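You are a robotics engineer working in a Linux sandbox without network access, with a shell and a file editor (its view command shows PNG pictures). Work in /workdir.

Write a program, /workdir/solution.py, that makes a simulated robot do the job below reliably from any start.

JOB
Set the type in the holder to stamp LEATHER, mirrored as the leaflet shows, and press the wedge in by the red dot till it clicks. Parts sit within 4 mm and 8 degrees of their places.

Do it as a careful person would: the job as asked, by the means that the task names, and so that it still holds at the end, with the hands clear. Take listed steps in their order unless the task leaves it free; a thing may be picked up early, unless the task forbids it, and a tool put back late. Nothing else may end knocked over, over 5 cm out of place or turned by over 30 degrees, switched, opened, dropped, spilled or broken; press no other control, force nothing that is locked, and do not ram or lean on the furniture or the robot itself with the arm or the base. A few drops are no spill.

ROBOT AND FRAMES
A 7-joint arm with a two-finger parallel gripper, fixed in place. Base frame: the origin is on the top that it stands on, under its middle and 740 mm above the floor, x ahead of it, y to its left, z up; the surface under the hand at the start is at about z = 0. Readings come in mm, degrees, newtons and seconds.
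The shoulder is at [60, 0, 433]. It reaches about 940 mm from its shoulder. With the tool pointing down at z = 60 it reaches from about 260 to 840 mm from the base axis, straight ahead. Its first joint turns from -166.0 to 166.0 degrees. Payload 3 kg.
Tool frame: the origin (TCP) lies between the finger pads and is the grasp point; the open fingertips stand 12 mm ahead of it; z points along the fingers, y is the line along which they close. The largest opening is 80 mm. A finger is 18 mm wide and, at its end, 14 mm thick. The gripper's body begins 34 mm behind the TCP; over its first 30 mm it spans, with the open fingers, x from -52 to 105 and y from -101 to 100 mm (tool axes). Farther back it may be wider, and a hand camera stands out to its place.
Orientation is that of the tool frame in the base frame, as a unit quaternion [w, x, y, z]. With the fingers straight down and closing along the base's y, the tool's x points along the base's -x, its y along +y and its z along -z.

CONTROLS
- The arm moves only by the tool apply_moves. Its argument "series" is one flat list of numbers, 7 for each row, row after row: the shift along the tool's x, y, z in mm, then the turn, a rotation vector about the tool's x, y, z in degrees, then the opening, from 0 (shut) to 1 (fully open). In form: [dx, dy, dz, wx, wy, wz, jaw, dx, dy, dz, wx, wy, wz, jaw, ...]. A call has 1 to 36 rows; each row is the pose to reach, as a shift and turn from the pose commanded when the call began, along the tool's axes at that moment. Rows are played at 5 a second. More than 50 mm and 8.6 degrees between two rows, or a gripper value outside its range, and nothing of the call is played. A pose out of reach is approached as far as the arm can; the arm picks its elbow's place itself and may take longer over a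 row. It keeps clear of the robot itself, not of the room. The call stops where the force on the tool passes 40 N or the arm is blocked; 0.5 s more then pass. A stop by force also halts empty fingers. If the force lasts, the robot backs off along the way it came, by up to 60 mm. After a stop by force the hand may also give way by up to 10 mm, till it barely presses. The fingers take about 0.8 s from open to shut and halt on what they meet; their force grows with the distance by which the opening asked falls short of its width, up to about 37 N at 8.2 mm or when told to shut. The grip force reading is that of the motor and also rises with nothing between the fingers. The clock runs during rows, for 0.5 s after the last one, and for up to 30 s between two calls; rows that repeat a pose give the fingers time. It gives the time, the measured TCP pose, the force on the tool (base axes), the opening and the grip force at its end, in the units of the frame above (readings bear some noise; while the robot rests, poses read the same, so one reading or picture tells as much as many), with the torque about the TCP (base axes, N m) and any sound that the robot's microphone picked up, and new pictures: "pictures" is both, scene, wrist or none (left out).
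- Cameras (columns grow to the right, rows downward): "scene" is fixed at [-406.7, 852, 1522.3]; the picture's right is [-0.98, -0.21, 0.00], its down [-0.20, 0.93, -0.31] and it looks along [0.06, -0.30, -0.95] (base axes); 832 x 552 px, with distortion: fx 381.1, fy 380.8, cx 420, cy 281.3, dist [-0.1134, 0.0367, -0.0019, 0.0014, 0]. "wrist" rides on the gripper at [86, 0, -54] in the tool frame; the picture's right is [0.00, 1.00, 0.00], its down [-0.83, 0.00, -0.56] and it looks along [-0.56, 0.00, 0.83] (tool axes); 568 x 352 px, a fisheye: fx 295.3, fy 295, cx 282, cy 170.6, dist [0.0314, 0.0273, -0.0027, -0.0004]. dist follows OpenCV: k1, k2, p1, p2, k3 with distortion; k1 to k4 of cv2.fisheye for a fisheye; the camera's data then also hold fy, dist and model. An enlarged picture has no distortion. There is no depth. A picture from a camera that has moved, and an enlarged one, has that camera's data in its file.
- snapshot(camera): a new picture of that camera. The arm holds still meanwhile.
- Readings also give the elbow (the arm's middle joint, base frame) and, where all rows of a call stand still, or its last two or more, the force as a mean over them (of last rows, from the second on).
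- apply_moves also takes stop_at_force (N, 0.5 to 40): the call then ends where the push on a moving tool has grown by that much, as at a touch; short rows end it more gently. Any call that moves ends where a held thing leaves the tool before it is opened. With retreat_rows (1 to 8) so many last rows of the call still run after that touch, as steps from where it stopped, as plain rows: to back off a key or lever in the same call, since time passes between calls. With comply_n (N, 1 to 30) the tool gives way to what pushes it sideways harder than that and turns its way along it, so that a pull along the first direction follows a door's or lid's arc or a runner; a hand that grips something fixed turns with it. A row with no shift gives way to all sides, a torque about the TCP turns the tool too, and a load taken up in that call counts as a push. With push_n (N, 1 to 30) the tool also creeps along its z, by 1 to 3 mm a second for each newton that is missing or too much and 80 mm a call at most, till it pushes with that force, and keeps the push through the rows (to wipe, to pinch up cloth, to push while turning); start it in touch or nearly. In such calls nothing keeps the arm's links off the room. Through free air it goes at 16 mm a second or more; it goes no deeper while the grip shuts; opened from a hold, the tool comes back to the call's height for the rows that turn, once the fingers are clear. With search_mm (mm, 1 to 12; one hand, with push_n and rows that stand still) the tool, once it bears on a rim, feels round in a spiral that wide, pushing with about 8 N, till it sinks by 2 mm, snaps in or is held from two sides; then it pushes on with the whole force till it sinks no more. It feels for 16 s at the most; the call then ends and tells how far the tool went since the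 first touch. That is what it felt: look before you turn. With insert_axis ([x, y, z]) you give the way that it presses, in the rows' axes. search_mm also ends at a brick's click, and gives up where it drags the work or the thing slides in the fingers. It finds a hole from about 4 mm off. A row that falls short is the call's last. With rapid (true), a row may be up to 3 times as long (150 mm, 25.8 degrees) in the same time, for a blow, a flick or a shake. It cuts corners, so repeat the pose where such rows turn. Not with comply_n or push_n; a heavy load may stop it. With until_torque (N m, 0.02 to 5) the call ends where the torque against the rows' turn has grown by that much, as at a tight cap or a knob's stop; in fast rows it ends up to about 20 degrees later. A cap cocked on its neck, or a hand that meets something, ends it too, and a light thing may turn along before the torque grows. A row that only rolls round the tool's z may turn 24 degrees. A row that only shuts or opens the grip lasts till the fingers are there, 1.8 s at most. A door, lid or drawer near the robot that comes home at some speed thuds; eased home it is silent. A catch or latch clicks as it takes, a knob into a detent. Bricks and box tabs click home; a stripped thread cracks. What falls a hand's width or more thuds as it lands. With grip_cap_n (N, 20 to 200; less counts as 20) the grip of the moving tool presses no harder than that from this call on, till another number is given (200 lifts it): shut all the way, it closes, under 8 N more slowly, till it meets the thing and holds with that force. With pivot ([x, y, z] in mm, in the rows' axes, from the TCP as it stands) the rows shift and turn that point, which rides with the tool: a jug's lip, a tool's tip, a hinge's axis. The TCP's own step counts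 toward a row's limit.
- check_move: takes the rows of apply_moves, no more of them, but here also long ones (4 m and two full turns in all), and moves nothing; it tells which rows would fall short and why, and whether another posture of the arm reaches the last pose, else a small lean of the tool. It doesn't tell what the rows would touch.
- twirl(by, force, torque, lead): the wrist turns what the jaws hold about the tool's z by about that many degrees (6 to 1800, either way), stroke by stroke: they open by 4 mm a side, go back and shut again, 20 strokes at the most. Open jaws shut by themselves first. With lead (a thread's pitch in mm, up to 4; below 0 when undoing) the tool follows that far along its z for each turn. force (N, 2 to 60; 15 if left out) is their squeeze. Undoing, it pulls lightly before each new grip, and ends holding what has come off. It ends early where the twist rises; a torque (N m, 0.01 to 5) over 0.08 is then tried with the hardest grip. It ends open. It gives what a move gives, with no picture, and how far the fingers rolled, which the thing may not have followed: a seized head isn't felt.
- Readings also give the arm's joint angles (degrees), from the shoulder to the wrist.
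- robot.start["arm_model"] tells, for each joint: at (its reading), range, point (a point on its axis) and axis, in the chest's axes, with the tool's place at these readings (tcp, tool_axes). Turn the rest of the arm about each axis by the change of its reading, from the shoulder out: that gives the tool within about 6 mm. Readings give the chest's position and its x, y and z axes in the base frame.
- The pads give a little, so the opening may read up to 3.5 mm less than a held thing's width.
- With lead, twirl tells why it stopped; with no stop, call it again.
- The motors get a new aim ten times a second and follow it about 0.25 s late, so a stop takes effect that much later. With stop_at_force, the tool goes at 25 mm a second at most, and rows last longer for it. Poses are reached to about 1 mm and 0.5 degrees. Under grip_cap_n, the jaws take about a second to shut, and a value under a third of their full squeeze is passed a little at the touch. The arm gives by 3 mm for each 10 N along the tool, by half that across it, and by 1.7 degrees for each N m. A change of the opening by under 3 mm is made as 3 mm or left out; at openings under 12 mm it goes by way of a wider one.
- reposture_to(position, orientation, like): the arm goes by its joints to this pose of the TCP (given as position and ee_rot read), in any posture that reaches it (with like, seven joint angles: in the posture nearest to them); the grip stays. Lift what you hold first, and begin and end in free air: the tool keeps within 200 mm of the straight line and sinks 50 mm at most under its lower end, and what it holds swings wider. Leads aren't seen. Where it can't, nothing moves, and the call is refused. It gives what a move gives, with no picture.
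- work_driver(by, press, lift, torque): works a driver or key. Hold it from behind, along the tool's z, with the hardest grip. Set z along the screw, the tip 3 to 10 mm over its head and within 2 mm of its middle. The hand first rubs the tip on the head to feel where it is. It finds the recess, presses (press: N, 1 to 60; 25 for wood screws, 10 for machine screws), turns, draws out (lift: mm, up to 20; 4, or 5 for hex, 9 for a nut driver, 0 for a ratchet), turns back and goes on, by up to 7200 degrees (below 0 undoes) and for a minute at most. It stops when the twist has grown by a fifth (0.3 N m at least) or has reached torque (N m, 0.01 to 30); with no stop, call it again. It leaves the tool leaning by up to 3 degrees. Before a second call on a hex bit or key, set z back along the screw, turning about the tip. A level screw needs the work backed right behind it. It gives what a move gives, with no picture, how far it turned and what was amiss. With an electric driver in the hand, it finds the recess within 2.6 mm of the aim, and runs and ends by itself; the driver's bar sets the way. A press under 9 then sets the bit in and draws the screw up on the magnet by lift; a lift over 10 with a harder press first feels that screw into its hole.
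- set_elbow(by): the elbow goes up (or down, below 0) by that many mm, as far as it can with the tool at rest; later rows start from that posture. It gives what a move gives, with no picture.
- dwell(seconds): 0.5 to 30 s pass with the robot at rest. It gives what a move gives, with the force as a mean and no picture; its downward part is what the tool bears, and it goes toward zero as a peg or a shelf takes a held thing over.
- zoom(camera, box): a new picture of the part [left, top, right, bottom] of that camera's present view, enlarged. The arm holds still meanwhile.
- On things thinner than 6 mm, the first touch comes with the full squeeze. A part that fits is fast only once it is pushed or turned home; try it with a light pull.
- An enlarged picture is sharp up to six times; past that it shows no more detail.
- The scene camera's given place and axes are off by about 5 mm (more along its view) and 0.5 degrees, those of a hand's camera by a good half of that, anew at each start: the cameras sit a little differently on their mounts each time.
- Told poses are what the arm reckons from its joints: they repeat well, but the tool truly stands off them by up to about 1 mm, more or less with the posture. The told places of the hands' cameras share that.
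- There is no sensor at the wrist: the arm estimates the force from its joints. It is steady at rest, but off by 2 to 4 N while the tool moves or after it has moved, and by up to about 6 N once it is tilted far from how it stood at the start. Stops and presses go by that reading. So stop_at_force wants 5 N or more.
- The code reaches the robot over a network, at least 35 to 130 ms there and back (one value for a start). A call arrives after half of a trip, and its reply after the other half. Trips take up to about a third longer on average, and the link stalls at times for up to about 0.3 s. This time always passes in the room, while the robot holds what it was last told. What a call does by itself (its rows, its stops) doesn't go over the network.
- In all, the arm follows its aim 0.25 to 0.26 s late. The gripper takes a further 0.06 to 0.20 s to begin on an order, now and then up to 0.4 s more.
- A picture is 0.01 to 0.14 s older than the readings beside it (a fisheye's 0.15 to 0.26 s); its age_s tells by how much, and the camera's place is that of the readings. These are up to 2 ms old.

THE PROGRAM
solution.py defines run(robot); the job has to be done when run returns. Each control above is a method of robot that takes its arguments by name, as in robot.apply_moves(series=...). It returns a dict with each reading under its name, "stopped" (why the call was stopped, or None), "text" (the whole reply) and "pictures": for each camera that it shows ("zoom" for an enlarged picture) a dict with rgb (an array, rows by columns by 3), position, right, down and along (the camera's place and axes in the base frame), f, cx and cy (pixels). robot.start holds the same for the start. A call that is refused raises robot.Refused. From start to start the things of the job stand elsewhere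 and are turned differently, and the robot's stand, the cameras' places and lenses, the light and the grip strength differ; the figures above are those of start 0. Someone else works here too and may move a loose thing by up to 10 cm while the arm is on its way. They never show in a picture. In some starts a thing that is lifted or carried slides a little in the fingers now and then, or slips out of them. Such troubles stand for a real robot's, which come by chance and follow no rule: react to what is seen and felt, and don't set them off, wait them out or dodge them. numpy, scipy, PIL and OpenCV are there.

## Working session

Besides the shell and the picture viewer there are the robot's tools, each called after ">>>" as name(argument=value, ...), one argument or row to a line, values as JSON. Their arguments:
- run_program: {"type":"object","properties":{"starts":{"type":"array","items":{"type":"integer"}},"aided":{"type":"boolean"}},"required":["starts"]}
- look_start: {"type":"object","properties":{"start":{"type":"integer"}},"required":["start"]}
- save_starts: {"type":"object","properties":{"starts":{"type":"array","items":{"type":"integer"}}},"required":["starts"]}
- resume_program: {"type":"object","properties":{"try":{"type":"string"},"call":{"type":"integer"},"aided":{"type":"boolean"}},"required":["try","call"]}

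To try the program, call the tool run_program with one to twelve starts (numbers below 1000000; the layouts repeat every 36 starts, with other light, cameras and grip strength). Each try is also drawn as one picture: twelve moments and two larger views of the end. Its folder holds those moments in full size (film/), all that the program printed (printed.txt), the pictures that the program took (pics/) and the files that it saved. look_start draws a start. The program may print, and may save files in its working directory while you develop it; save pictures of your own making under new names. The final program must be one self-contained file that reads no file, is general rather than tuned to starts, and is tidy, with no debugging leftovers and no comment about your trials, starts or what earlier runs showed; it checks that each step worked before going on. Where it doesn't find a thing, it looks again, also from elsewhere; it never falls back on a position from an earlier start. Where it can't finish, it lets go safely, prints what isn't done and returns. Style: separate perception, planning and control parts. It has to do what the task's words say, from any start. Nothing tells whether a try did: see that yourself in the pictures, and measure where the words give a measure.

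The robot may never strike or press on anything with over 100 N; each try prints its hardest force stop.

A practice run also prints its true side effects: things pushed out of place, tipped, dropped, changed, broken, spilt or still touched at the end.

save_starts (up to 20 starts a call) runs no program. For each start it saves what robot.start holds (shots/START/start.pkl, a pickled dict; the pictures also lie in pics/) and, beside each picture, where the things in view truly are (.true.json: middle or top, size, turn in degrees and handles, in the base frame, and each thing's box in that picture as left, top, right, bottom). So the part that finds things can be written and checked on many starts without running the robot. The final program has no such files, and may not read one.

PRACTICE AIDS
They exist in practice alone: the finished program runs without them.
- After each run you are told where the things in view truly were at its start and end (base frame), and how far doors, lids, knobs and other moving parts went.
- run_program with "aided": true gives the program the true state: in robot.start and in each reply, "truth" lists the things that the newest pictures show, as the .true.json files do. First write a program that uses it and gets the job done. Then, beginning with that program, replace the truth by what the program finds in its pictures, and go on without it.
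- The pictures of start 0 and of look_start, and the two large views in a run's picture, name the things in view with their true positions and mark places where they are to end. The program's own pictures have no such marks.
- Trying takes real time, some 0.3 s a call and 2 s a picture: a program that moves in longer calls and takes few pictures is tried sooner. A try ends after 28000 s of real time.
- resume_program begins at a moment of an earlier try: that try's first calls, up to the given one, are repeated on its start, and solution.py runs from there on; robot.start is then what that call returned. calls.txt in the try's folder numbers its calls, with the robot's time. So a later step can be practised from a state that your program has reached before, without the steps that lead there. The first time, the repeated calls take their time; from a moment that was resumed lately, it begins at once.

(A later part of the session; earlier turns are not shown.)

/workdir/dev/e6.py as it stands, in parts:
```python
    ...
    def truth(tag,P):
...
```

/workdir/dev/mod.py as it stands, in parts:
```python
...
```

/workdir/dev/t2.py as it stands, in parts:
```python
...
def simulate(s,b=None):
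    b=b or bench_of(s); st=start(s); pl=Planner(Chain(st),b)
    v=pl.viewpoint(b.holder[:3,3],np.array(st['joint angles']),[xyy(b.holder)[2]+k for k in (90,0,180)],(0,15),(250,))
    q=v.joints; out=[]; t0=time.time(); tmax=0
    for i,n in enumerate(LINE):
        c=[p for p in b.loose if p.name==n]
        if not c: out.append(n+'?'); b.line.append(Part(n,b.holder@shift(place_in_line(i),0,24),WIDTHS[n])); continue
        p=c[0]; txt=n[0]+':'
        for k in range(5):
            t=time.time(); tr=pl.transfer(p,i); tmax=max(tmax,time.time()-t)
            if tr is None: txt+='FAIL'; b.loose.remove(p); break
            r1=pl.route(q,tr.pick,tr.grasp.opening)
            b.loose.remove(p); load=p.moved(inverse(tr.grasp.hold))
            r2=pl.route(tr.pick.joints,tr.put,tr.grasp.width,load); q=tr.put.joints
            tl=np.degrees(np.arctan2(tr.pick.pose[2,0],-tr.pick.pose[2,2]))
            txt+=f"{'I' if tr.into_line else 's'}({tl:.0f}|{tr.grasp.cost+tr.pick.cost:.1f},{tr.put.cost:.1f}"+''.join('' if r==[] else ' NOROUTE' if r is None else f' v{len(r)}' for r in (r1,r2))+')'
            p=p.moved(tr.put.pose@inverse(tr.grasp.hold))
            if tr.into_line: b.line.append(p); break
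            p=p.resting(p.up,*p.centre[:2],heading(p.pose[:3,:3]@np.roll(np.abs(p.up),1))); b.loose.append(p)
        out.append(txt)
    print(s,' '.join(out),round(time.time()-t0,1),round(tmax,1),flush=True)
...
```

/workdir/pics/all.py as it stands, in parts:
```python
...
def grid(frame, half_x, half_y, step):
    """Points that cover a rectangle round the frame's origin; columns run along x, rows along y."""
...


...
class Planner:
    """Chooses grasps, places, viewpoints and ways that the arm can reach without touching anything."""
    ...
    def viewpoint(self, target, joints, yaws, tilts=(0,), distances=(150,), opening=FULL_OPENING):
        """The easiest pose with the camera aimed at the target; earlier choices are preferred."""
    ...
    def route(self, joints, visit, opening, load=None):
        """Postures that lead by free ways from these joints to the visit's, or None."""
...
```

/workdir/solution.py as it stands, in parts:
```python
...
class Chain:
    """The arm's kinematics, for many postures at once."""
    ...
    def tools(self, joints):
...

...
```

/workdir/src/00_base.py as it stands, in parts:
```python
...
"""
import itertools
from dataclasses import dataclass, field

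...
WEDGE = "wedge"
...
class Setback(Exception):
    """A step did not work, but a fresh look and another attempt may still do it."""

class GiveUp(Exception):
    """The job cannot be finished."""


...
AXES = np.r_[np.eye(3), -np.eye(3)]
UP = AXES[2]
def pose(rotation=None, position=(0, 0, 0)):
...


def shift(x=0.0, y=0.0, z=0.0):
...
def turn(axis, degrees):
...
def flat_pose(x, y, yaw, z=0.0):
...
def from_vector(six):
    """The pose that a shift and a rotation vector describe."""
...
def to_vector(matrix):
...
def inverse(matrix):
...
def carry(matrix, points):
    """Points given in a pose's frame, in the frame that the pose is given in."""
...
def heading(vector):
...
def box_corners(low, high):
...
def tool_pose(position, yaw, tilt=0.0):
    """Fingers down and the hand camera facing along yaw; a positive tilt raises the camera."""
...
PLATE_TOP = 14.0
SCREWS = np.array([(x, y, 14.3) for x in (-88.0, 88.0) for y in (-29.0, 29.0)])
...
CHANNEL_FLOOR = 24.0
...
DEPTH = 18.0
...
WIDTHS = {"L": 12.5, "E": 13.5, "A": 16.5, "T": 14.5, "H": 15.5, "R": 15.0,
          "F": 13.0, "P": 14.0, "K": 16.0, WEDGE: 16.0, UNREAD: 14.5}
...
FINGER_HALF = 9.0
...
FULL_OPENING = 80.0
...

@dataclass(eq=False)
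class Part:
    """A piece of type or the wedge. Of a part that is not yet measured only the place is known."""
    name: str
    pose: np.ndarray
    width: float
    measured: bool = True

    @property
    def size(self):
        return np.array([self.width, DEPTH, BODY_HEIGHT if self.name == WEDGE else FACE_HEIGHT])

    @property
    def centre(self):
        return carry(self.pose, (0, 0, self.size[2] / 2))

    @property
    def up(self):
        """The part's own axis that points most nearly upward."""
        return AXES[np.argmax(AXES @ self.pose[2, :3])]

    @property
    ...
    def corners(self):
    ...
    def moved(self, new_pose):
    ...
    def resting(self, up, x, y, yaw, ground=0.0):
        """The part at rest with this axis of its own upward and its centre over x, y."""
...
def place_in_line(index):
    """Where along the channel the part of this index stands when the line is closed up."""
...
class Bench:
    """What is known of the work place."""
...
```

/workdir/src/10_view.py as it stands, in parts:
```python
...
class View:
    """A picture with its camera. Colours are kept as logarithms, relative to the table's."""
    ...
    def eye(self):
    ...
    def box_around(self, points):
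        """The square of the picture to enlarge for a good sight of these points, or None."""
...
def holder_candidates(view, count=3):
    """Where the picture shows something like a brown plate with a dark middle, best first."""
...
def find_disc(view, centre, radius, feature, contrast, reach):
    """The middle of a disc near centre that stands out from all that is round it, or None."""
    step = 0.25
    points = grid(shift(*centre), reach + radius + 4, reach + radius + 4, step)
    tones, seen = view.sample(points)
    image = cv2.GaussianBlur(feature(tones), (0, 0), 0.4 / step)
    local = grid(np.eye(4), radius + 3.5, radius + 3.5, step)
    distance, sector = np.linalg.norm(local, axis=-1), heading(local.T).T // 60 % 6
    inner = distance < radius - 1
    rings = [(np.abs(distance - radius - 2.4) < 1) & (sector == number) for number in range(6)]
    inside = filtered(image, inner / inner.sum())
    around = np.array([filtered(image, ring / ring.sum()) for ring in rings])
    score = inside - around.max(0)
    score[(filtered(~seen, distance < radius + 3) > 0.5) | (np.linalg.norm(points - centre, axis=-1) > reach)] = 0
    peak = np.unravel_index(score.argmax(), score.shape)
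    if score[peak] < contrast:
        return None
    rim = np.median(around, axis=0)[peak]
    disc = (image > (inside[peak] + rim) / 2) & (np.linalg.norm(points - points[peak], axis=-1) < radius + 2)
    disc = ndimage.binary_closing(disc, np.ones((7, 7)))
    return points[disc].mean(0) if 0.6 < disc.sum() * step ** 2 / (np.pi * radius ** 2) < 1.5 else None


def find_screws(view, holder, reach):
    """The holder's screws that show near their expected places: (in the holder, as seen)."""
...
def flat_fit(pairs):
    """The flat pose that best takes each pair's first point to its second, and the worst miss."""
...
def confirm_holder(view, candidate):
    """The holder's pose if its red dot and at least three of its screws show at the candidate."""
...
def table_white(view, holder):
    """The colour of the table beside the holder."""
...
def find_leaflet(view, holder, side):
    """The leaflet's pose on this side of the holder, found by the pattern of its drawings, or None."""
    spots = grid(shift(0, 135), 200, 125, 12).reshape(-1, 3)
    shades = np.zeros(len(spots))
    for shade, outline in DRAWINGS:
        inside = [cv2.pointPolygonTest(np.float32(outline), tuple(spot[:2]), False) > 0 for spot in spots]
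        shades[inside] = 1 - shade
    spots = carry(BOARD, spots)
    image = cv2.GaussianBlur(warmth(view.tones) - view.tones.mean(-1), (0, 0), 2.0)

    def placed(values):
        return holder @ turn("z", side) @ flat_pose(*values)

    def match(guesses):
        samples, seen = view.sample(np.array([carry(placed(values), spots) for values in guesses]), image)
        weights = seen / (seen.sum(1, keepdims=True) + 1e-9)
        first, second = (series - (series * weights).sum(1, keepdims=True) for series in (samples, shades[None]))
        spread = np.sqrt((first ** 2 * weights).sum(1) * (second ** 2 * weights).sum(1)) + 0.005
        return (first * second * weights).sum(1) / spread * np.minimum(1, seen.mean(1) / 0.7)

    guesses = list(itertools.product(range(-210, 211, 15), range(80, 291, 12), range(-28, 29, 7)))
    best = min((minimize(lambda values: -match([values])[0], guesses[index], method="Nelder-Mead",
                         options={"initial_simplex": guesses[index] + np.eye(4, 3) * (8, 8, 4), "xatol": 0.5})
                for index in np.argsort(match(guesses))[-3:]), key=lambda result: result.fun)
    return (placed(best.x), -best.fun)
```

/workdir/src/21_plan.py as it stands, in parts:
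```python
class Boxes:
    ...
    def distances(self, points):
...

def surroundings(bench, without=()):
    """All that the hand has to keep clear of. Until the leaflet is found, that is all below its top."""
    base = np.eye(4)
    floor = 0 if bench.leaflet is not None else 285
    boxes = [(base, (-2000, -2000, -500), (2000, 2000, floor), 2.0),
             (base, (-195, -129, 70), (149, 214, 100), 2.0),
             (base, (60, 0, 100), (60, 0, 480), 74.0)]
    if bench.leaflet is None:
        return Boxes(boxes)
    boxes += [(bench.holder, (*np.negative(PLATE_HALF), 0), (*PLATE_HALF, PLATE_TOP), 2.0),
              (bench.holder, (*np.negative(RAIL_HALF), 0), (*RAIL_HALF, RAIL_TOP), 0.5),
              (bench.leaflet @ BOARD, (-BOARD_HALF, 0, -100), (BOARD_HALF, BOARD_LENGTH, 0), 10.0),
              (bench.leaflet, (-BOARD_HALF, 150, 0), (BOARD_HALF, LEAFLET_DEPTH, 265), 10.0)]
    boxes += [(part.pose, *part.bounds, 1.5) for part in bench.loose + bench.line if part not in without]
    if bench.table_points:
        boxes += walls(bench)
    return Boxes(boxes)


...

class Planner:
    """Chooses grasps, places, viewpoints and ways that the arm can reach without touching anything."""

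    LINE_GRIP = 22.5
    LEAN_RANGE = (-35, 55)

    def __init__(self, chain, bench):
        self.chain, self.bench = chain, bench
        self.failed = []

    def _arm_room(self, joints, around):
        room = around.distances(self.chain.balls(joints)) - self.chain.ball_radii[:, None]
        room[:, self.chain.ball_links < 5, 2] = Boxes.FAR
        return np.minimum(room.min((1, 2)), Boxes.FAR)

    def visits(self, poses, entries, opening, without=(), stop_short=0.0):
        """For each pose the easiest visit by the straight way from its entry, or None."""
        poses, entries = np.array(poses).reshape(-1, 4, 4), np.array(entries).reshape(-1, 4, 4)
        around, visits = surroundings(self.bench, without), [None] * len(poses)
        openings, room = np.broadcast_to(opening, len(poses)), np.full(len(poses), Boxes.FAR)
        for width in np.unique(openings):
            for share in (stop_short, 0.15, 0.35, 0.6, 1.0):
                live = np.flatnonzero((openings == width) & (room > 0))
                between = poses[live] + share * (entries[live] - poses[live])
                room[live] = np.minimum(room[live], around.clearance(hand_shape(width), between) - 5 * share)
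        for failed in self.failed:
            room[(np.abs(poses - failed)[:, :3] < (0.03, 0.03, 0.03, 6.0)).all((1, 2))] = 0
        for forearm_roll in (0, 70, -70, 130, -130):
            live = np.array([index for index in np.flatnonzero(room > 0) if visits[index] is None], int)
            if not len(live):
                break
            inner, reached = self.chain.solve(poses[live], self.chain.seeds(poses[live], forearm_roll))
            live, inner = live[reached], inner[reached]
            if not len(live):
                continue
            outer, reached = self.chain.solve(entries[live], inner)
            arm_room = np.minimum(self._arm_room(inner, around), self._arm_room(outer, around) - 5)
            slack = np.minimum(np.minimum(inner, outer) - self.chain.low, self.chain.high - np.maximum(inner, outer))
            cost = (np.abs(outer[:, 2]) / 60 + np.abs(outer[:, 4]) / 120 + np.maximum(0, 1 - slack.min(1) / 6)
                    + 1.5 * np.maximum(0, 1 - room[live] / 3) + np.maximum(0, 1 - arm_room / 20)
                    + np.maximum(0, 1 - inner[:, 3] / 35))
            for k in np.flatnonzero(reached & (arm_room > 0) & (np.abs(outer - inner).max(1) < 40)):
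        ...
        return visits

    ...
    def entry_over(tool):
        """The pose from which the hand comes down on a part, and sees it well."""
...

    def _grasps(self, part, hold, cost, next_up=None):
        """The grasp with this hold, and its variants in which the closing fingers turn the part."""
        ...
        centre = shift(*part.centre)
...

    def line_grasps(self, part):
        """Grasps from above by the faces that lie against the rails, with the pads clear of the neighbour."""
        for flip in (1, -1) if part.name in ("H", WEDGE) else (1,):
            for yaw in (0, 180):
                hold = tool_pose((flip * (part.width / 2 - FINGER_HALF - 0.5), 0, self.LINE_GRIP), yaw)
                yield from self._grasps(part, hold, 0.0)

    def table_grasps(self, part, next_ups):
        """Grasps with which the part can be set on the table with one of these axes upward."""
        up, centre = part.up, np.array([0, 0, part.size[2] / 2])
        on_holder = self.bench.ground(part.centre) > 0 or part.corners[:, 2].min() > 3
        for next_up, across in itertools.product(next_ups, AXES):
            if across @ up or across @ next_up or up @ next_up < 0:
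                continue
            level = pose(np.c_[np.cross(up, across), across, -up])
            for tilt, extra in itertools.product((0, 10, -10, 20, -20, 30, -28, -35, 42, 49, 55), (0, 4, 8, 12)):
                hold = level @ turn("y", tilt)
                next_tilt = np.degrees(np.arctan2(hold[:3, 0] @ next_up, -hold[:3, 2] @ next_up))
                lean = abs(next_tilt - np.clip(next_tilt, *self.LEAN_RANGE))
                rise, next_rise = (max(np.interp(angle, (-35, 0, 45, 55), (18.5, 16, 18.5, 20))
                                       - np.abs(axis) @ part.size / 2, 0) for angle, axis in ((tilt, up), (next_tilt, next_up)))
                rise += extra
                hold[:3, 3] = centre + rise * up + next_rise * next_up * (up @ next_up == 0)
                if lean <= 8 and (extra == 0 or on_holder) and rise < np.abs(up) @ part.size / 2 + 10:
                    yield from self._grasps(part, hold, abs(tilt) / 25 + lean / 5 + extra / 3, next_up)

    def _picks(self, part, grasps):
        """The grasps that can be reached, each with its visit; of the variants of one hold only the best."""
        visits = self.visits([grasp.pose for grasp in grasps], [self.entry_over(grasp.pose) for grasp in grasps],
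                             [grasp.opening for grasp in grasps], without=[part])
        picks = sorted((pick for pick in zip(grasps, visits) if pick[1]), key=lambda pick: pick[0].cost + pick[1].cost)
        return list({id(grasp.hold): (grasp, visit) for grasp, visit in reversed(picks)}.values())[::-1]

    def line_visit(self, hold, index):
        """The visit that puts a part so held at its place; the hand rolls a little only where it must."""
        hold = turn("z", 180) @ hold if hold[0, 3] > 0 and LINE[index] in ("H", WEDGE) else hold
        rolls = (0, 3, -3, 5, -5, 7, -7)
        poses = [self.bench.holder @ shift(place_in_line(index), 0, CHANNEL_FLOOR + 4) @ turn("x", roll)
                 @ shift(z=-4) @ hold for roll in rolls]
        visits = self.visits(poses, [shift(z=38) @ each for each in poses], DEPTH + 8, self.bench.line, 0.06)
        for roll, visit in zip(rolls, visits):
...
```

```bash
cd /workdir && python3 - <<'EOF'
s=open('src/21_plan.py').read()
a=s.index("@dataclass(eq=False)\nclass Grasp")
b=s.index("class Planner")
s=s[:a]+'''@dataclass(eq=False)
class Grasp:
    """How the hand holds a part (the tool in the part's frame), and which of its axes is to end upward."""
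    hold: np.ndarray
    width: float
    cost: float
    next_up: np.ndarray


@dataclass(eq=False)
class Transfer:
    """One carry of a part: into the line, or to another place or side on the table."""
    grasp: Grasp
    opening: float
    pick: Visit
    put: Visit
    into_line: bool
    cost: float


'''+s[b:]
a=s.index("    def _grasps(self")
s=s[:a]+'''    def line_grasps(self, part):
        """Grasps from above by the faces that lie against the rails, with the pads clear of the neighbour."""
        holds = [tool_pose((part.width / 2 - FINGER_HALF - 0.5, 0, self.LINE_GRIP), yaw) for yaw in (0, 180)]
        if part.name in ("H", WEDGE):
            holds += [turn("z", 180) @ hold for hold in holds]
        return [Grasp(hold, DEPTH, 0.0, UP) for hold in holds]

    def table_grasps(self, part, next_ups, twists=(0,)):
        """Grasps with which the part can be set on the table with one of these axes of its own upward."""
        up, centre = part.up, np.array([0, 0, part.size[2] / 2])
        extras = (0, 3, 6, 9, 12) if part.corners[:, 2].min() > 3 or abs(part.pose[2, :3] @ up) < 0.95 else (0,)
        grasps = []
        for next_up, across in itertools.product(next_ups, AXES):
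            if across @ up or across @ next_up:
                continue
            level = pose(np.c_[np.cross(up, across), across, -up])
            for twist, tilt, extra in itertools.product(twists, self.TILTS, extras):
                hold = level @ turn("z", twist) @ turn("y", tilt)
                next_tilt = np.degrees(np.arctan2(hold[:3, 0] @ next_up, -hold[:3, 2] @ next_up))
                lean = abs(next_tilt - np.clip(next_tilt, *self.TILT_RANGE))
                hold[:3, 3] = centre + extra * up
                for axis, angle in ((up, tilt), (next_up, next_tilt)):
                    height = (hold[:3, 3] - centre) @ axis + np.abs(axis) @ part.size / 2
                    hold[:3, 3] += axis * max(0, np.interp(angle, (-35, 0, 45, 55), (18.5, 16, 18.5, 20)) - height)
                if lean <= 8 and (hold[:3, 3] - centre) @ up < np.abs(up) @ part.size / 2 + 10:
                    cost = abs(tilt) / 25 + abs(twist) / 5 + lean / 5 + extra / 3
                    grasps.append(Grasp(hold, np.abs(hold[:3, 1]) @ part.size, cost, next_up))
        return grasps

    def line_visits(self, grasp, index):
        """The visits that put a part so held at its place; the hand rolls a little only where it must."""
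        hold = turn("z", 180) @ grasp.hold if grasp.hold[0, 3] > 0 else grasp.hold
        rolls = (0, 2, -2, 4, -4, 6, -6, 8, -8)
        poses = [self.bench.holder @ shift(place_in_line(index), 0, CHANNEL_FLOOR + 4) @ turn("x", roll)
                 @ shift(z=abs(roll) * 0.4 - 4) @ hold for roll in rolls]
        visits = self.visits(poses, [shift(z=38) @ each for each in poses], DEPTH + 8, self.bench.line)
        return [replace(visit, cost=visit.cost + abs(roll) / 2) for roll, visit in zip(rolls, visits) if visit]

    def free_spots(self, near, without=(), count=7):
        """Roomy places on the known part of the table, each with a cost."""
        bench = self.bench
        spots = grid(bench.holder, 600, 400, 15).reshape(-1, 3)
        edges = ConvexHull(np.array(bench.table_points)[:, :2]).equations
        spots = spots[(spots[:, :2] @ edges[:, :2].T + edges[:, 2] < -5).all(1)]
        room = surroundings(bench, without).distances(spots + (0, 0, 12))[:, 1:].min(1)
        reach = np.linalg.norm(spots[:, :2] - self.chain.shoulder[:2], axis=1)
        detour = np.linalg.norm(spots - near, axis=1) + np.linalg.norm(spots - bench.holder[:3, 3], axis=1)
        cost = np.maximum(0, 90 - room) / 15 + np.maximum(0, np.abs(reach - 470) - 100) / 30 + detour / 300
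        cost[room < 35] = np.inf
        chosen = []
        while len(chosen) < count and cost.min() < np.inf:
            chosen.append((cost.min(), spots[cost.argmin()]))
            cost[np.linalg.norm(spots - chosen[-1][1], axis=1) < 70] = np.inf
        return [(each - chosen[0][0], spot) for each, spot in chosen]

    def goals(self, part, up):
        """Ways for the part to rest at free spots with this axis upward, each with a cost."""
        return [(cost, part.resting(up, *spot[:2], yaw))
                for cost, spot in self.free_spots(part.centre, [part]) for yaw in range(0, 360, 20)]

    def table_visits(self, part, grasp, goals):
        """The visits that set a part so held down as the goals show; it leans where the hand cannot."""
        poses = []
        for _, goal in goals:
            tool = goal.pose @ grasp.hold
            tilt = np.degrees(np.arctan2(tool[2, 0], -tool[2, 2]))
            tool = tool @ turn("y", np.clip(tilt, *self.TILT_RANGE) - tilt)
            poses.append(shift(z=-part.moved(tool @ inverse(grasp.hold)).corners[:, 2].min()) @ tool)
        visits = self.visits(poses, [self.entry_over(tool) for tool in poses], grasp.width + 10, [part])
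        return [replace(visit, cost=visit.cost + cost) for (cost, _), visit in zip(goals, visits) if visit]

    def picks(self, placings, grasps, part):
        """For each placing of the part, the (grasp, opening, visit) that can be reached, the easiest first."""
        choices = [(number, grasp, np.ceil(grasp.width / 2) * 2 + play, penalty)
                   for number in range(len(placings)) for grasp in grasps for play, penalty in ((10, 0), (6, 0.7))]
        poses = [placings[number].pose @ grasp.hold for number, grasp, _, _ in choices]
        visits = self.visits(poses, [self.entry_over(tool) for tool in poses], [each[2] for each in choices], [part])
        picks = [[] for _ in placings]
        for (number, grasp, opening, penalty), visit in zip(choices, visits):
            if visit:
                picks[number].append((grasp, opening, replace(visit, cost=visit.cost + grasp.cost + penalty)))
        return [sorted(each, key=lambda pick: pick[2].cost) for each in picks]

    @staticmethod
    def _cheapest(picks, puts, into_line):
        transfers = (Transfer(grasp, opening, pick, put, into_line,
                              pick.cost + put.cost + np.abs(put.joints - pick.joints).max() / 100)
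                     for grasp, opening, pick in picks for put in puts.get(grasp, []))
        return min(transfers, key=lambda transfer: transfer.cost, default=None)

    def _onward(self, part, index):
        """The grasps that bring the part a step nearer to the line, each with the visits that end the step."""
        if part.upright:
            return {grasp: self.line_visits(grasp, index) for grasp in self.line_grasps(part)}
        next_ups = [UP] if part.up[2] >= 0 else AXES[AXES[:, 2] == 0]
        goals = {tuple(up): self.goals(part, up) for up in next_ups}
        return {grasp: self.table_visits(part, grasp, goals[tuple(grasp.next_up)])
                for grasp in self.table_grasps(part, next_ups)}

    def _aside(self, part, goals):
        """The cheapest carry of the part to one of the goals, with the same side upward."""
        picks = self.picks([part], self.table_grasps(part, [part.up], (0, 13, -13, 25, -25)), part)[0][:10]
        return self._cheapest(picks, {grasp: self.table_visits(part, grasp, goals) for grasp, _, _ in picks}, False)

    def transfer(self, part, index=None):
        """The next carry of a part on its way to this place in the line, or just to stand on a free spot."""
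        if part.upright and index is None:
            return self._aside(part, self.goals(part, UP))
        puts = {grasp: visits for grasp, visits in self._onward(part, index).items() if visits}
        direct = self._cheapest(self.picks([part], puts, part)[0], puts, part.upright)
        least = min((grasp.cost + visit.cost for grasp in puts for visit in puts[grasp]), default=0)
        if direct and direct.cost < least + self.EXTRA_CARRY:
            return direct
        goals = self.goals(part, part.up)
        onward = [self._cheapest(picks, puts, False) for picks in self.picks([goal for _, goal in goals], puts, part)]
        detour = self._aside(part, [(cost + self.EXTRA_CARRY + step.cost, goal)
                                    for (cost, goal), step in zip(goals, onward) if step])
        return min(filter(None, (direct, detour)), key=lambda transfer: transfer.cost, default=None)


'''
s=s.replace("""    LEAN_RANGE = (-35, 55)
""","""    TILTS = (0, 10, -10, 20, -20, 30, -28, -35, 42, 49, 55)
    TILT_RANGE = (-35, 55)
    EXTRA_CARRY = 3.0
""")
s=s.replace("without=(), stop_short=0.0):","without=()):").replace("(stop_short, 0.15,","(0.0, 0.15,")
open('src/21_plan.py','w').write(s)
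s=open('src/00_base.py').read()
s=s.replace("import dataclass, field","import dataclass, field, replace")
open('src/00_base.py','w').write(s)
s=open('dev/t2.py').read()
s=s.replace("tr.grasp.opening","tr.opening").replace("tr.grasp.cost+tr.pick.cost","tr.pick.cost")
s=s.replace("            p=p.moved(tr.put","            if len(sys.argv)==2: print(n,tr.pick.joints.round(),tr.put.joints.round(),tr.put.pose[:3,2],tr.put.pose[:3,3])\n            p=p.moved(tr.put")
open('dev/t2.py','w').write(s)
EOF
python3 dev/t2.py | sed 's/I(-0|0.[0-9],0.0)/./g'; python3 dev/t2.py 0
```

```text
0 L:I(-0|0.0,5.7 v1) E:I(-0|0.5,5.7) A:I(-0|0.1,5.7 v1) T:s(-10|3.2,11.7)I(-0|0.0,7.0 v1) H:I(-0|0.0,7.0 v1 v2) E:s(10|1.7,11.6 v1 v2)I(-0|0.0,6.9) R:I(-0|0.0,6.9) w:s(-35|3.2,1.5 v1 v1)I(-0|0.0,6.9 v2) 3.2 0.8
1 L:I(-0|0.1,1.0) E:I(-0|0.0,1.0) A:I(-0|0.0,1.0) T:I(-0|1.2,1.0) H:I(-0|0.0,1.0 v1) E:I(-0|0.0,1.0) R:I(-0|1.9,1.0) w:s(-35|2.9,2.3 v1 v2)I(-0|0.6,1.0) 0.8 0.2
2 L:I(-0|1.7,1.0) E:I(-0|1.3,1.0) A:I(-0|0.0,1.0) T:I(-0|0.0,1.0) H:I(-0|0.0,1.0) E:I(-0|0.0,1.0) R:I(-0|1.1,1.0) w:s(0|1.3,10.6)s(-35|2.3,3.3 v1)I(-0|0.0,1.0) 2.3 0.6
3 L:s(0|0.5,4.9)I(-0|0.0,1.0 v1) E:I(-0|0.0,1.0) A:I(-0|0.0,1.0) T:I(-0|0.0,1.0) H:I(-0|0.0,1.0 v1) E:I(-0|0.0,1.0) R:I(-0|0.0,1.0) w:s(-10|1.3,10.2)s(49|4.0,0.4 v1 v1)I(-0|0.0,1.0) 2.0 0.9
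4 L:I(-0|0.0,1.0) E:I(-0|0.0,1.0) A:I(-0|0.7,1.0) T:I(-0|0.0,1.0) H:I(-0|0.0,1.0) E:I(-0|0.0,1.0) R:I(-0|0.0,1.0) w:s(-35|2.7,1.7 v1 v2)I(-0|0.0,1.0 v1) 0.7 0.3
5 L:I(-0|0.0,1.0 v1 v1) E:s(0|0.5,5.9)I(-0|0.0,1.0) A:s(-28|2.5,6.0)I(-0|0.0,1.0) T:I(-0|1.1,1.0) H:I(-0|0.0,1.0 v1 v1) E:I(-0|0.0,1.0) R:I(-0|0.0,1.0) w:s(-28|3.9,1.5 v1 v1)I(-0|0.0,1.0 v1) 2.3 1.0
6 L:I(-0|0.0,1.0) E:I(-0|0.0,1.0) A:I(-0|0.0,1.0) T:I(-0|0.4,1.0) H:I(-0|0.0,1.0 v1) E:I(-0|0.0,1.0) R:I(-0|0.6,1.0) w:s(-0|0.5,9.6 v1)s(49|4.0,1.0 v3)I(-0|0.0,1.0) 2.0 0.7
7 L:s(0|1.8,4.7)I(-0|0.0,1.0) E:I(-0|0.0,1.0) A:s(10|1.4,5.1)I(-0|0.0,1.0) T:I(-0|0.0,1.0) H:I(-0|0.0,1.0) E:I(-0|0.0,1.0) R:I(-0|0.9,1.0) w:s(-35|3.7,1.5 v1 v2)I(-0|0.0,1.0) 3.0 1.1
8 L:s(0|5.5,5.6)I(-0|0.0,1.0) E:I(-0|0.0,1.0) A:I(-0|0.0,1.0) T:I(-0|0.0,1.0) H:I(-0|0.0,1.0) E:I(-0|0.0,1.0) R:I(-0|1.2,1.0) w:s(49|4.3,0.0 v1 v1)I(-0|0.0,1.0) 1.2 0.4
9 L:I(-0|0.2,1.0) E:s(0|0.5,4.9)I(-0|0.0,1.0) A:I(-0|0.0,1.0) T:I(-0|0.3,1.0) H:s(-20|1.8,5.3)I(-0|0.0,1.0) E:I(-0|0.0,1.0) R:I(-0|0.4,1.0) w:s(-35|2.8,1.7 v1 v3)I(-0|0.0,1.0 v1 v1) 2.1 1.0
10 L:I(-0|0.8,1.0) E:s(-10|1.6,5.4)I(-0|0.0,1.0) A:I(-0|0.0,1.0) T:I(-0|0.6,1.0) H:I(-0|0.0,1.0) E:I(-0|0.0,1.0) R:s(0|0.5,5.2 v1 v2)I(-0|0.0,1.0) w:s(-35|2.7,1.6 v1 v2)I(-0|0.0,1.0) 1.6 0.4
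11 L:I(-0|1.3,1.0) E:I(-0|0.1,1.0) A:I(-0|0.0,1.0) T:I(-0|0.0,1.0) H:I(-0|0.0,1.0) E:I(-0|0.0,1.4) R:I(-0|0.3,1.0) w:s(-0|0.5,8.8)s(49|3.6,0.2)I(-0|0.0,1.0) 2.7 1.2
12 L:I(-0|0.0,1.0) E:I(-0|0.0,1.0) A:I(-0|0.0,1.0) T:I(-0|0.2,1.0) H:s(49|3.3,5.2)I(-0|0.0,1.0) E:I(-0|0.0,1.0) R:I(-0|1.2,1.0) w:s(20|2.4,10.6 v1)s(49|3.9,0.5 v1)I(-0|0.0,1.0) 3.0 1.3
13 L:I(-0|0.3,1.0) E:s(0|2.0,4.7 v1)I(-0|0.0,1.0) A:I(-0|1.9,1.0) T:s(0|0.7,4.8 v1)I(-0|0.0,1.0) H:s(-28|2.4,5.7)I(-0|0.0,1.0) E:I(-0|0.0,1.0 v1) R:I(-0|1.1,1.0) w:s(-28|3.9,0.8 v1 v1)I(-0|0.0,1.0 v1 v1) 3.7 1.0
14 L:I(-0|0.0,1.0) E:I(-0|0.1,1.0) A:I(-0|0.0,1.0) T:I(-0|0.2,1.0) H:I(-0|0.0,1.0 v1) E:I(-0|0.0,1.0) R:I(-0|1.4,1.0) w:s(-35|2.9,1.4 v1 v1)I(-0|0.0,1.0) 1.5 0.8
15 L:s(-20|2.8,6.2)I(-0|0.0,1.0) E:I(-0|1.1,1.0) A:I(-0|0.0,1.0) T:I(-0|1.2,1.0) H:s(-20|2.2,5.8)I(-0|0.0,1.0) E:I(-0|0.0,1.0) R:I(-0|0.7,1.0) w:s(-35|3.3,2.0 v1 v1)I(-0|0.0,1.0) 3.2 1.0
16 L:I(-0|0.0,1.0 v1 v1) E:s(0|3.2,5.3)I(-0|0.0,1.0) A:I(-0|0.0,1.0 v1) T:s(42|5.6,6.7 v1)I(-0|0.0,1.0 v1) H:I(-0|0.0,1.0 v1) E:I(-0|0.0,1.1) R:I(-0|0.3,1.4 v1 v1) w:s(49|4.5,0.0 v2 v1)I(-0|0.0,1.7 v1) 1.5 0.3
17 L:I(-0|0.2,1.0) E:s(0|0.5,6.0)I(-0|0.0,1.0) A:I(-0|0.0,1.0) T:I(-0|0.0,1.0) H:I(-0|0.0,1.0 v1) E:I(-0|0.0,1.0) R:I(-0|1.1,1.0) w:s(-35|3.7,1.6 v1 v1)I(-0|0.0,1.0) 2.3 1.3
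18 L:I(-0|0.3,1.0) E:I(-0|0.0,1.0) A:I(-0|0.0,1.0) T:I(-0|0.0,1.0) H:I(-0|0.0,1.0) E:I(-0|0.0,1.0) R:I(-0|1.2,1.0) w:s(-35|2.7,1.4 v1 v1)I(-0|0.0,1.0) 0.8 0.3
19 L:I(-0|0.0,1.0) E:I(-0|0.0,1.0) A:I(-0|0.0,1.0) T:I(-0|0.1,1.0) H:I(-0|0.0,1.0 v1) E? R:I(-0|0.8,1.0) w:s(-35|2.7,1.4 v2)I(-0|0.0,1.0) 0.7 0.3
20 L:I(-0|0.9,1.0) E:s(-20|3.0,5.6)I(-0|0.0,1.0) A:I(-0|1.7,1.0) T:I(-0|0.1,1.0) H:I(-0|0.0,1.0 v1) E:I(-0|0.0,1.0) R:s(0|1.7,4.8)I(-0|0.0,1.0) w:s(-35|2.4,2.2 v2)I(-0|0.0,1.0) 2.6 0.9
21 L:I(-0|0.7,1.0) E:I(-0|0.6,1.0) A:I(-0|0.0,1.0) T:I(-0|0.0,1.0) H:I(-0|0.0,1.0 v1) E:I(-0|0.0,1.0) R:s(55|3.8,5.5 v1)I(-0|0.0,1.0 v1) w:s(-35|2.8,1.4 v1 v1)I(-0|0.0,1.0 v1) 1.8 0.9
22 L:I(-0|1.3,1.0) E:I(-0|0.0,1.0) A:I(-0|0.0,1.0) T:I(-0|0.2,1.0) H:s(-20|1.9,6.0)I(-0|0.0,1.0) E:I(-0|0.0,1.0) R:I(-0|1.4,1.0) w:s(-35|2.7,1.7 v1 v3)I(-0|0.0,1.0 v1) 1.8 1.0
23 L:I(-0|0.0,1.0) E:I(-0|0.2,1.0) A:I(-0|0.0,1.0) T:s(0|1.4,4.8)I(-0|0.0,1.0) H:I(-0|0.0,1.0 v1) E:I(-0|0.0,1.0) R:I(-0|1.9,1.0) w:s(-35|2.6,1.5 v1 v1)I(-0|0.0,1.0 v1) 1.9 0.6
24 L:I(-0|0.2,1.0) E:I(-0|1.1,1.0) A:I(-0|0.0,1.0) T:I(-0|1.1,1.0) H:I(-0|0.0,1.0 v1) E:I(-0|0.0,1.0) R:I(-0|1.2,1.0) w:s(-0|0.7,8.8)s(49|3.9,0.2 v1)I(-0|0.0,1.0 v1) 1.7 0.9
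25 L:s(42|6.0,9.4 v1)I(-0|0.0,3.6) E:I(-0|1.2,3.6) A:I(-0|0.0,3.6) T:I(-0|1.5,3.7) H:I(-0|0.0,3.7) E:s(49|2.3,8.3 v1)I(-0|0.0,3.7) R:I(-0|0.2,3.7) w:s(0|0.5,9.2)s(-35|3.0,1.4 v1)I(-0|0.0,3.7) 4.1 0.9
26 L:s(-10|4.5,5.4)I(-0|0.0,1.0) E:s(0|3.1,5.8)I(-0|0.0,1.0) A:I(-0|0.0,1.0) T:s(49|2.5,5.8 v1 v1)I(-0|0.0,1.2 v1 v1) H:I(-0|0.0,1.4 v1) E:I(-0|0.0,1.7) R:I(-0|0.0,1.9) w:s(-35|2.8,2.1 v1 v1)I(-0|0.0,2.5 v1) 3.0 0.9
27 L:I(-0|0.2,1.0) E:s(10|1.6,5.6)I(-0|0.0,1.0) A:I(-0|0.0,1.0) T:I(-0|0.0,1.0) H:I(-0|0.0,1.0) E:I(-0|0.0,1.0) R:s(0|1.8,5.4)I(-0|0.0,1.0) w:s(0|0.5,9.8)s(-35|2.3,2.5 v1)I(-0|0.0,1.0) 2.3 0.5
28 L:I(-0|1.7,1.0) E:s(0|1.7,4.7)I(-0|0.0,1.0) A:I(-0|0.0,1.0) T:I(-0|0.0,1.0) H:s(-10|1.3,5.2)I(-0|0.0,1.0) E:I(-0|0.0,1.0) R:s(-20|2.0,5.5 v1)I(-0|0.0,1.0) w:s(-28|4.2,0.8 v2)I(-0|0.0,1.0) 3.6 1.0
29 L:I(-0|0.9,1.0) E:I(-0|0.0,1.0) A:I(-0|0.0,1.0) T:I(-0|0.0,1.0) H:I(-0|0.0,1.0) E:I(-0|1.7,1.0) R:I(-0|1.2,1.0) w:s(-35|2.7,1.5 v1 v2)I(-0|0.0,1.0) 0.8 0.4
30 L:I(-0|0.0,1.0) E:I(-0|0.0,1.0) A:I(-0|0.0,1.0) T:I(-0|1.4,1.0) H:I(-0|0.0,1.0) E:I(-0|0.0,1.0) R:I(-0|1.4,1.0) w:s(-28|4.0,0.6 v1 v1)I(-0|0.0,1.0 v1) 1.5 0.8
31 L:I(-0|1.3,1.0) E:s(0|0.5,4.6)I(-0|0.0,1.0) A:I(-0|0.0,1.0) T:I(-0|0.0,1.0) H:s(49|4.3,5.4 v1)I(-0|0.0,1.0 v1) E:I(-0|0.0,1.0 v1) R:s(49|2.9,4.6 v1)I(-0|0.0,1.0 v1) wedge? 2.6 1.0
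32 L:s(0|0.6,4.8)I(-0|0.0,1.0) E:I(-0|0.2,1.0) A:I(-0|0.0,1.0) T:I(-0|0.0,1.0) H:s(-28|2.4,5.7)I(-0|0.0,1.0) E:I(-0|0.0,1.0) R:s(0|2.0,4.7)I(-0|0.0,1.0) w:s(-28|3.5,0.6 v1 v1)I(-0|0.0,1.0) 3.2 1.2
33 L:I(-0|0.0,1.0) E:s(55|9.7,6.5 v2 v1)I(-0|0.0,1.0) A:I(-0|0.0,1.0) T:I(-0|0.0,1.0) H:s(-10|1.4,5.1)I(-0|0.0,1.0) E:I(-0|0.0,1.0) R:I(-0|2.7,1.0) w:s(0|0.5,8.9)s(-35|2.2,1.4)I(-0|0.0,1.0) 3.9 1.1
34 L:I(-0|0.4,1.0) E:I(-0|0.0,1.0) A:I(-0|0.0,1.0) T:I(-0|0.3,1.0) H:I(-0|0.0,1.0 v1) E:I(-0|0.0,1.0) R:I(-0|3.7,1.0) w:s(-35|2.9,1.6 v1 v1)I(-0|0.0,1.0) 1.5 0.8
35 L:I(-0|1.3,1.0) E:I(-0|0.5,1.0) A:I(-0|0.0,1.0) T:I(-0|0.0,1.0) H:I(-0|0.0,1.0) E:I(-0|0.0,1.0) R:I(-0|1.1,1.0) w:s(0|0.5,8.8)s(-35|2.2,1.2)I(-0|0.0,1.0 v1) 1.9 1.0
L [ 54.  26.  -0. 157.  -0.  -2.  10.] [  5.  26.   8. 161. 119.  -2. -17.] [-0.14 -0.   -0.99] [248.82 -26.5   49.49]
E [  64.   24.    0.  167.    0.  -11. -151.] [  7.  26.   8. 161. 119.  -2. -14.] [-0.14 -0.   -0.99] [248.82 -14.    49.49]
A [-41.  24.  -0. 165.   0.  -9. 103.] [ 10.  26.   9. 161. 119.  -2. -10.] [-0.14 -0.   -0.99] [248.82  -0.5   49.49]
T [   1.   32.   39.  170.   40.  -15. -148.] [  51.   27.    0.  148.    0.   15. -179.] [-0.11 -0.13 -0.98] [290.8  293.5   16.71]
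T [ 52.  26.  -0. 155.  -0.  -1. -88.] [ -32.   37.   47.  170.   72.  -26. -148.] [-0.14  0.   -0.99] [248.82  16.    49.49]
H [-65.  27.  -0. 151.  -0.   1. -78.] [ -27.   36.   46.  170.   71.  -25. -143.] [-0.14  0.   -0.99] [248.82  30.5   49.49]
E [-51.  27.  20. 159.  11.  -1.  56.] [ 51.  27.   0. 148.   0.  15.   1.] [-0.11 -0.13 -0.98] [290.8  293.5   16.56]
E [ 52.  26.  -0. 155.  -0.  -1. -88.] [ -22.   35.   45.  170.   70.  -23. -138.] [-0.14  0.   -0.99] [248.82  46.    49.49]
R [  79.   25.   -0.  159.    0.   -4. -114.] [ -16.   33.   44.  170.   69.  -20. -133.] [-0.14  0.   -0.99] [248.82  59.5   49.49]
wedge [-122.   39.   43.  155.   36.   12. -149.] [-35.  49. -13. 112. -14.  71. -18.] [-0.77  0.28 -0.57] [ 240.67 -340.09   20.  ]
wedge [-63.  26.  -0. 155.  -0.  -1. -43.] [ -10.   31.   41.  170.   67.  -18. -127.] [-0.14  0.   -0.99] [248.82  74.5   49.49]
0 L:I(-0|0.0,5.7 v1) E:I(-0|0.5,5.7) A:I(-0|0.1,5.7 v1) T:s(-10|3.2,11.7)I(-0|0.0,7.0 v1) H:I(-0|0.0,7.0 v1 v2) E:s(10|1.7,11.6 v1 v2)I(-0|0.0,6.9) R:I(-0|0.0,6.9) w:s(-35|3.2,1.5 v1 v1)I(-0|0.0,6.9 v2) 3.4 0.8
```

```bash
cd /workdir && python3 - <<'EOF'
s=open('src/10_view.py').read()
s=s.replace("    return (placed(best.x), -best.fun)\n","    return placed(best.x) if -best.fun > 0.58 else None\n")
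s=s.replace("""    disc = ndimage.binary_closing(disc, np.ones((7, 7)))
    return points[disc].mean(0) if 0.6 < disc.sum() * step ** 2 / (np.pi * radius ** 2) < 1.5 else None
""","""    disc = points[ndimage.binary_closing(disc, np.ones((7, 7)))]
    if not 0.7 < len(disc) * step ** 2 / (np.pi * radius ** 2) < 1.45:
        return None
    narrow, wide = np.linalg.eigvalsh(np.cov(disc[:, :2].T))
    return disc.mean(0) if wide < 1.5 * narrow else None
""")
open('src/10_view.py','w').write(s)
s=open('src/00_base.py').read()
s=s.replace('''class GiveUp(Exception):''','''class Slipped(Setback):
    """The held part has left the fingers."""


class GiveUp(Exception):''')
s=s.replace("import itertools\n","import copy\nimport itertools\n")
open('src/00_base.py','w').write(s)
EOF
cat > src/30_control.py <<'EOF'
# ======================================================================================
# Control
# ======================================================================================

class Arm:
    """Moves, grip and pictures. A move that does not end as asked raises a Setback."""

    ROW_TURN = 7.0
    MOST_ROWS = 36

    def __init__(self, robot):
        self.robot, self.reading = robot, robot.start
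        self.commanded, self.opening = self.pose, FULL_OPENING
        self.held_width, self.clicked = None, False
        self.mount, self.white = np.eye(4), 0.0
        self.first_views = {camera: View(picture) for camera, picture in robot.start["pictures"].items()}
        self.camera_in_tool = inverse(self.pose) @ self.first_views["wrist"].told

    @property
    def pose(self):
        return pose(Rotation.from_quat(np.roll(self.reading["ee_rot"], -1)).as_matrix(), self.reading["position"])

    @property
    def joints(self):
        return np.array(self.reading["joint angles"], float)

    @property
    def width(self):
        return self.reading["gripper_width"]

    def _call(self, control, **arguments):
        try:
            self.reading = getattr(self.robot, control)(**arguments)
        except self.robot.Refused as refusal:
            raise Setback(f"the robot refused a move: {refusal}") from refusal
        heard = [line for line in self.reading["text"].splitlines() if line.startswith("heard")]
        self.clicked |= any("snap" in line or "click" in line for line in heard)
        if self.held_width and self.width < self.held_width - 8:
            self.held_width, self.commanded = None, self.pose
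            raise Slipped("the part slipped out of the fingers")
        return self.reading["stopped"]

    def _rows(self, target, step):
        way = to_vector(inverse(self.commanded) @ target)
        count = max(1, np.linalg.norm(way[:3]) / step, np.linalg.norm(way[3:]) / self.ROW_TURN)
        count = min(int(np.ceil(count)), self.MOST_ROWS)
        return [float(value) for row in range(1, count + 1)
                for value in (*way * row / count, self.opening / FULL_OPENING)]

    def can_move(self, target):
        return "fall short" not in self.robot.check_move(series=self._rows(target, 10))["text"]

    def move(self, target, step=25.0, touch=None):
        """Go straight to the pose. With touch (N), stop at a contact and tell whether there was one."""
        start = self.commanded
        stopped = self._call("apply_moves", series=self._rows(target, step), **({"stop_at_force": touch} if touch else {}))
        if not stopped and "out of reach" not in self.reading["text"]:
            self.commanded = target
            return False
        self.commanded = self.pose
        if "on the row's line" in self.reading["text"]:
            way = to_vector(inverse(start) @ target)
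            gone = to_vector(inverse(start) @ self.pose)[:3] @ way[:3] / max(way[:3] @ way[:3], 1e-6)
            self.commanded = start @ from_vector(way * np.clip(gone, 0, 1))
        if touch and stopped and "force" in stopped:
            return True
        raise Setback(stopped or "a pose was out of reach")

    def swing(self, target, joints):
        """Go by the joints to the pose, in the posture nearest to the given one."""
        orientation = np.roll(Rotation.from_matrix(target[:3, :3]).as_quat(), 1)
        stopped = self._call("reposture_to", position=target[:3, 3].tolist(), orientation=orientation.tolist(),
                             like=joints.tolist())
        self.commanded = self.pose if stopped else target
        if stopped:
            raise Setback(stopped)

    def set_opening(self, opening):
        if abs(opening - self.opening) > 0.5:
            self.opening, self.held_width = opening, None
            self._call("apply_moves", series=[0.0] * 6 + [opening / FULL_OPENING] + [0.0] * 6 + [opening / FULL_OPENING])

    def grip(self):
        """Shut the fingers; tell whether something is between them."""
        self.set_opening(0.0)
        self.held_width = self.width if self.width > 8 else None
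        return self.held_width is not None

    def settle(self):
        """Wait till the arm is at rest, so that the delayed pictures belong to the pose that is read."""
        self._call("dwell", seconds=0.5)

    def _view(self, picture, camera):
        return View(picture, self.mount, self.white) if camera == "wrist" else View(picture)

    def look(self, camera="wrist"):
        return self._view(self.robot.snapshot(camera=camera)["pictures"][camera], camera)

    def zoom(self, points, camera="wrist"):
        """An enlarged picture of these points, or None if the camera does not face them."""
        aim = copy.copy(self.first_views[camera])
        if camera == "wrist":
            aim.camera = self.pose @ self.camera_in_tool @ self.mount
        box = aim.box_around(points)
        return box and self._view(self.robot.zoom(camera=camera, box=box)["pictures"]["zoom"], camera)


EOF
cat > src/40_job.py <<'EOF'
# ======================================================================================
# The job
# ======================================================================================

class Scout:
    """Takes the hand camera where it has to look, and keeps what is known of the bench up to date."""

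    def __init__(self, arm, planner):
        self.arm, self.planner, self.bench = arm, planner, planner.bench

    def travel(self, visit, load=None):
        """Go by free ways to the entry of a visit."""
        stops = self.planner.route(self.arm.joints, visit, self.arm.width, load)
        try:
            if stops is None:
                raise Setback("there is no free way")
            for joints in stops:
                self.arm.swing(self.planner.chain.tools(joints)[0], joints)
            self.arm.swing(visit.entry, visit.joints)
        except Slipped:
            raise
        except Setback:
            self.planner.failed.append(visit.pose)
            raise
        self.arm.settle()

    def face(self, target, yaws, tilts, distances):
        """Aim the hand camera at the target from the best pose that works; tell whether one did."""
        for _ in range(3):
            visit = self.planner.viewpoint(target, self.arm.joints, yaws, tilts, distances, self.arm.width)
            if visit is None:
                break
            with contextlib.suppress(Setback):
                self.travel(visit)
                return True
        return False

    def _spot_holder(self, view, camera):
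        for candidate in holder_candidates(view):
            close = self.arm.zoom(grid(candidate @ shift(z=PLATE_TOP), 120, 60, 60).reshape(-1, 3), camera)
            holder = close and confirm_holder(close, candidate)
            if holder is not None:
                self.bench.holder = holder
                return True
        return False

    def find_holder(self):
        """Look from where the hand stands; then from higher up and nearer to the base, all round."""
        arm, shoulder = self.arm, self.planner.chain.shoulder
        found = any(self._spot_holder(arm.first_views[camera], camera) for camera in ("wrist", "scene"))
        away, facing = arm.pose[:2, 3] - shoulder[:2], heading(-arm.pose[:3, 0])
        for reach, height in ((400, 335), (330, 400)):
            place = (*shoulder[:2] + away * min(1, reach / np.linalg.norm(away)), height)
            arm.move(pose(arm.commanded[:3, :3], place), step=40)
            for yaw in facing + np.array([90, 180, -90, 0]):
                if found:
                    return
                visit, = self.planner.visits(tool_pose(place, yaw), tool_pose(place, yaw), FULL_OPENING)
                if visit:
                    with contextlib.suppress(Setback):
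                        self.travel(visit)
                found = any(self._spot_holder(arm.look(camera), camera) for camera in ("wrist", "scene"))
        if not found:
            raise GiveUp("the holder was not found")

    def find_leaflet(self):
        """Look over the holder at either side of it; the holder's place is checked on the way."""
        bench, checked = self.bench, False
        for along, side in itertools.product((0, -150, 150), (0, 180)):
            frame = bench.holder @ turn("z", side)
            yaws = heading(frame[:3, 0]) + np.array([90, 55, 125, 10, 170])
            if not self.face(carry(frame, (along, 90, 0)), yaws, (0, 12, 25), (480, 420)):
                continue
            view = self.arm.look()
            checked = checked or self._spot_holder(view, "wrist")
            leaflet = find_leaflet(view, bench.holder, side)
            if checked and leaflet is not None:
                bench.leaflet = leaflet
                self.arm.white = table_white(view, bench.holder)
                return
        raise GiveUp("the leaflet and the holder were not found together")

    def calibrate(self):
        """Learn how the hand camera sits, and the holder's exact place, from its screws seen all round."""
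        bench, sightings = self.bench, []
        first = heading(bench.holder[:2, 3] - self.planner.chain.shoulder[:2])
        for distance, yaw in itertools.product((200, 260), first + np.array([-90, 0, 90, 180])):
            if distance > 200 and len(sightings) >= 4:
                break
            if self.face(carry(bench.holder, (0, 0, PLATE_TOP)), (yaw, yaw + 25, yaw - 25), (0, 15, -15, 30), (distance,)):
                view = self.arm.zoom(carry(bench.holder, SCREWS * (1.2, 1.5, 1)))
                screws = find_screws(view, bench.holder, 12)
                if len(screws) >= 3 and flat_fit(screws)[1] < 2.5:
                    sightings.append((view, screws))
        if len(sightings) < 2:
            raise GiveUp("the holder's screws could not be seen well enough")
        self.arm.mount, bench.holder = calibrate(sightings, bench.holder)


EOF
sed -i 's/^import copy$/import contextlib\nimport copy/' src/00_base.py
cat > dev/c1.py <<'EOF'
import pickle
class Tap:
    def __init__(s,robot):
        s._r=robot; s.start=robot.start; s.Refused=robot.Refused; s.log=[]; s.tag=''; s.last=robot.start; s.truth={}; s.note(robot.start)
    def note(s,r):
        tr=r.get('truth') or []
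        tr=tr if isinstance(tr,list) else tr['things']
        for t in tr: s.truth[(t['name'],tuple(t['centre']))]=t
        return tr
    def __getattr__(s,n):
        def f(**k):
            r=getattr(s._r,n)(**k)
            if 'position' in r: s.last=r
            tr=s.note(r)
            for c,p in (r.get('pictures') or {}).items():
                s.log.append(dict(tag=s.tag,cam=c,pic=p,pos=s.last['position'],rot=s.last['ee_rot'],j=s.last['joint angles'],w=s.last['gripper_width'],truth=tr))
            return r
        return f
def truth_part(t):
    n=WEDGE if 'wedge' in t['name'] else t['name'].split()[1].upper()
    p=Part(n,np.eye(4),WIDTHS[n])
    if t['tilt']>45: return p.moved(flat_pose(*t['centre'][:2],t['yaw'],8)@turn('y',-90)@shift(z=-10.5))
    return p.moved(flat_pose(*t['centre'][:2],t['yaw']))
def run(robot):
    robot=Tap(robot); arm=Arm(robot); b=Bench(); pl=Planner(Chain(robot.start),b); sc=Scout(arm,pl)
    xyy=lambda T:np.round([T[0,3],T[1,3],heading(T[:3,0])],1)
    try:
        robot.tag='find'; sc.find_holder(); print('holder',xyy(b.holder),len(robot.log),arm.reading['t'])
        robot.tag='leaflet'; sc.find_leaflet(); print('holder',xyy(b.holder),'leaflet',xyy(b.leaflet@shift(0,96.5)),len(robot.log),arm.reading['t'])
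        robot.tag='cal'; sc.calibrate(); print('holder',xyy(b.holder),to_vector(arm.mount).round(2),len(robot.log),arm.reading['t'])
        done=set(); hy=heading(b.holder[:3,0])
        for x in (-290,0,290):
            P=carry(b.holder,(x,-30,0)); az=heading(P[:2]-(60,0))
            if not sc.face(P,(az,az+40,az-40,az+90,az-90,az+180),(0,15,30),(400,340)): print('no view',x); continue
            robot.tag='survey'; v=arm.look()
            for t in list(robot.log[-1]['truth']):
                if 'leaf' in t['name'] or tuple(t['centre']) in done or abs(carry(inverse(b.holder),t['centre'])[0]-x)>150: continue
                done.add(tuple(t['centre'])); robot.tag='far'; arm.zoom(np.array(t['centre'])+box_corners((-18,-18,-12),(18,18,12)))
        b.loose=[truth_part(t) for t in robot.truth.values() if 'leaf' not in t['name']]
        b.table_points=[p.centre for p in b.loose]+list(carry(b.holder,box_corners((-99,-40,0),(99,40,0))))+list(carry(b.leaflet,[(-210,0,0),(210,0,0)]))
        rng=np.random.default_rng(int(abs(b.holder[0,3]*10)))
        for p in b.loose:
            if p.name==WEDGE:
                for k in range(4):
                    y=rng.uniform(0,90)+90*k
                    if sc.face(p.centre,(y,y+20,y-20),(-15,0,15,30),(150,200)):
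                        robot.tag='wedge'; arm.zoom(p.centre+box_corners((-18,-18,-12),(18,18,12)))
            elif rng.random()<0.5:
                y=rng.uniform(0,360)
                if sc.face(p.centre,(y,y+90,y+180,y+270),(rng.choice([0,0,20,-20,-35,50]),0),(140,)):
                    robot.tag='nearraw'; arm.look()
                    robot.tag='near'; arm.zoom(p.centre+box_corners((-18,-18,-12),(18,18,12)))
    finally:
        pickle.dump(dict(log=robot.log,mount=arm.mount,white=arm.white,holder=b.holder,leaflet=b.leaflet),open('log.pkl','wb'))
EOF
cat src/*.py dev/c1.py > solution.py
```

```text
(no output)
```

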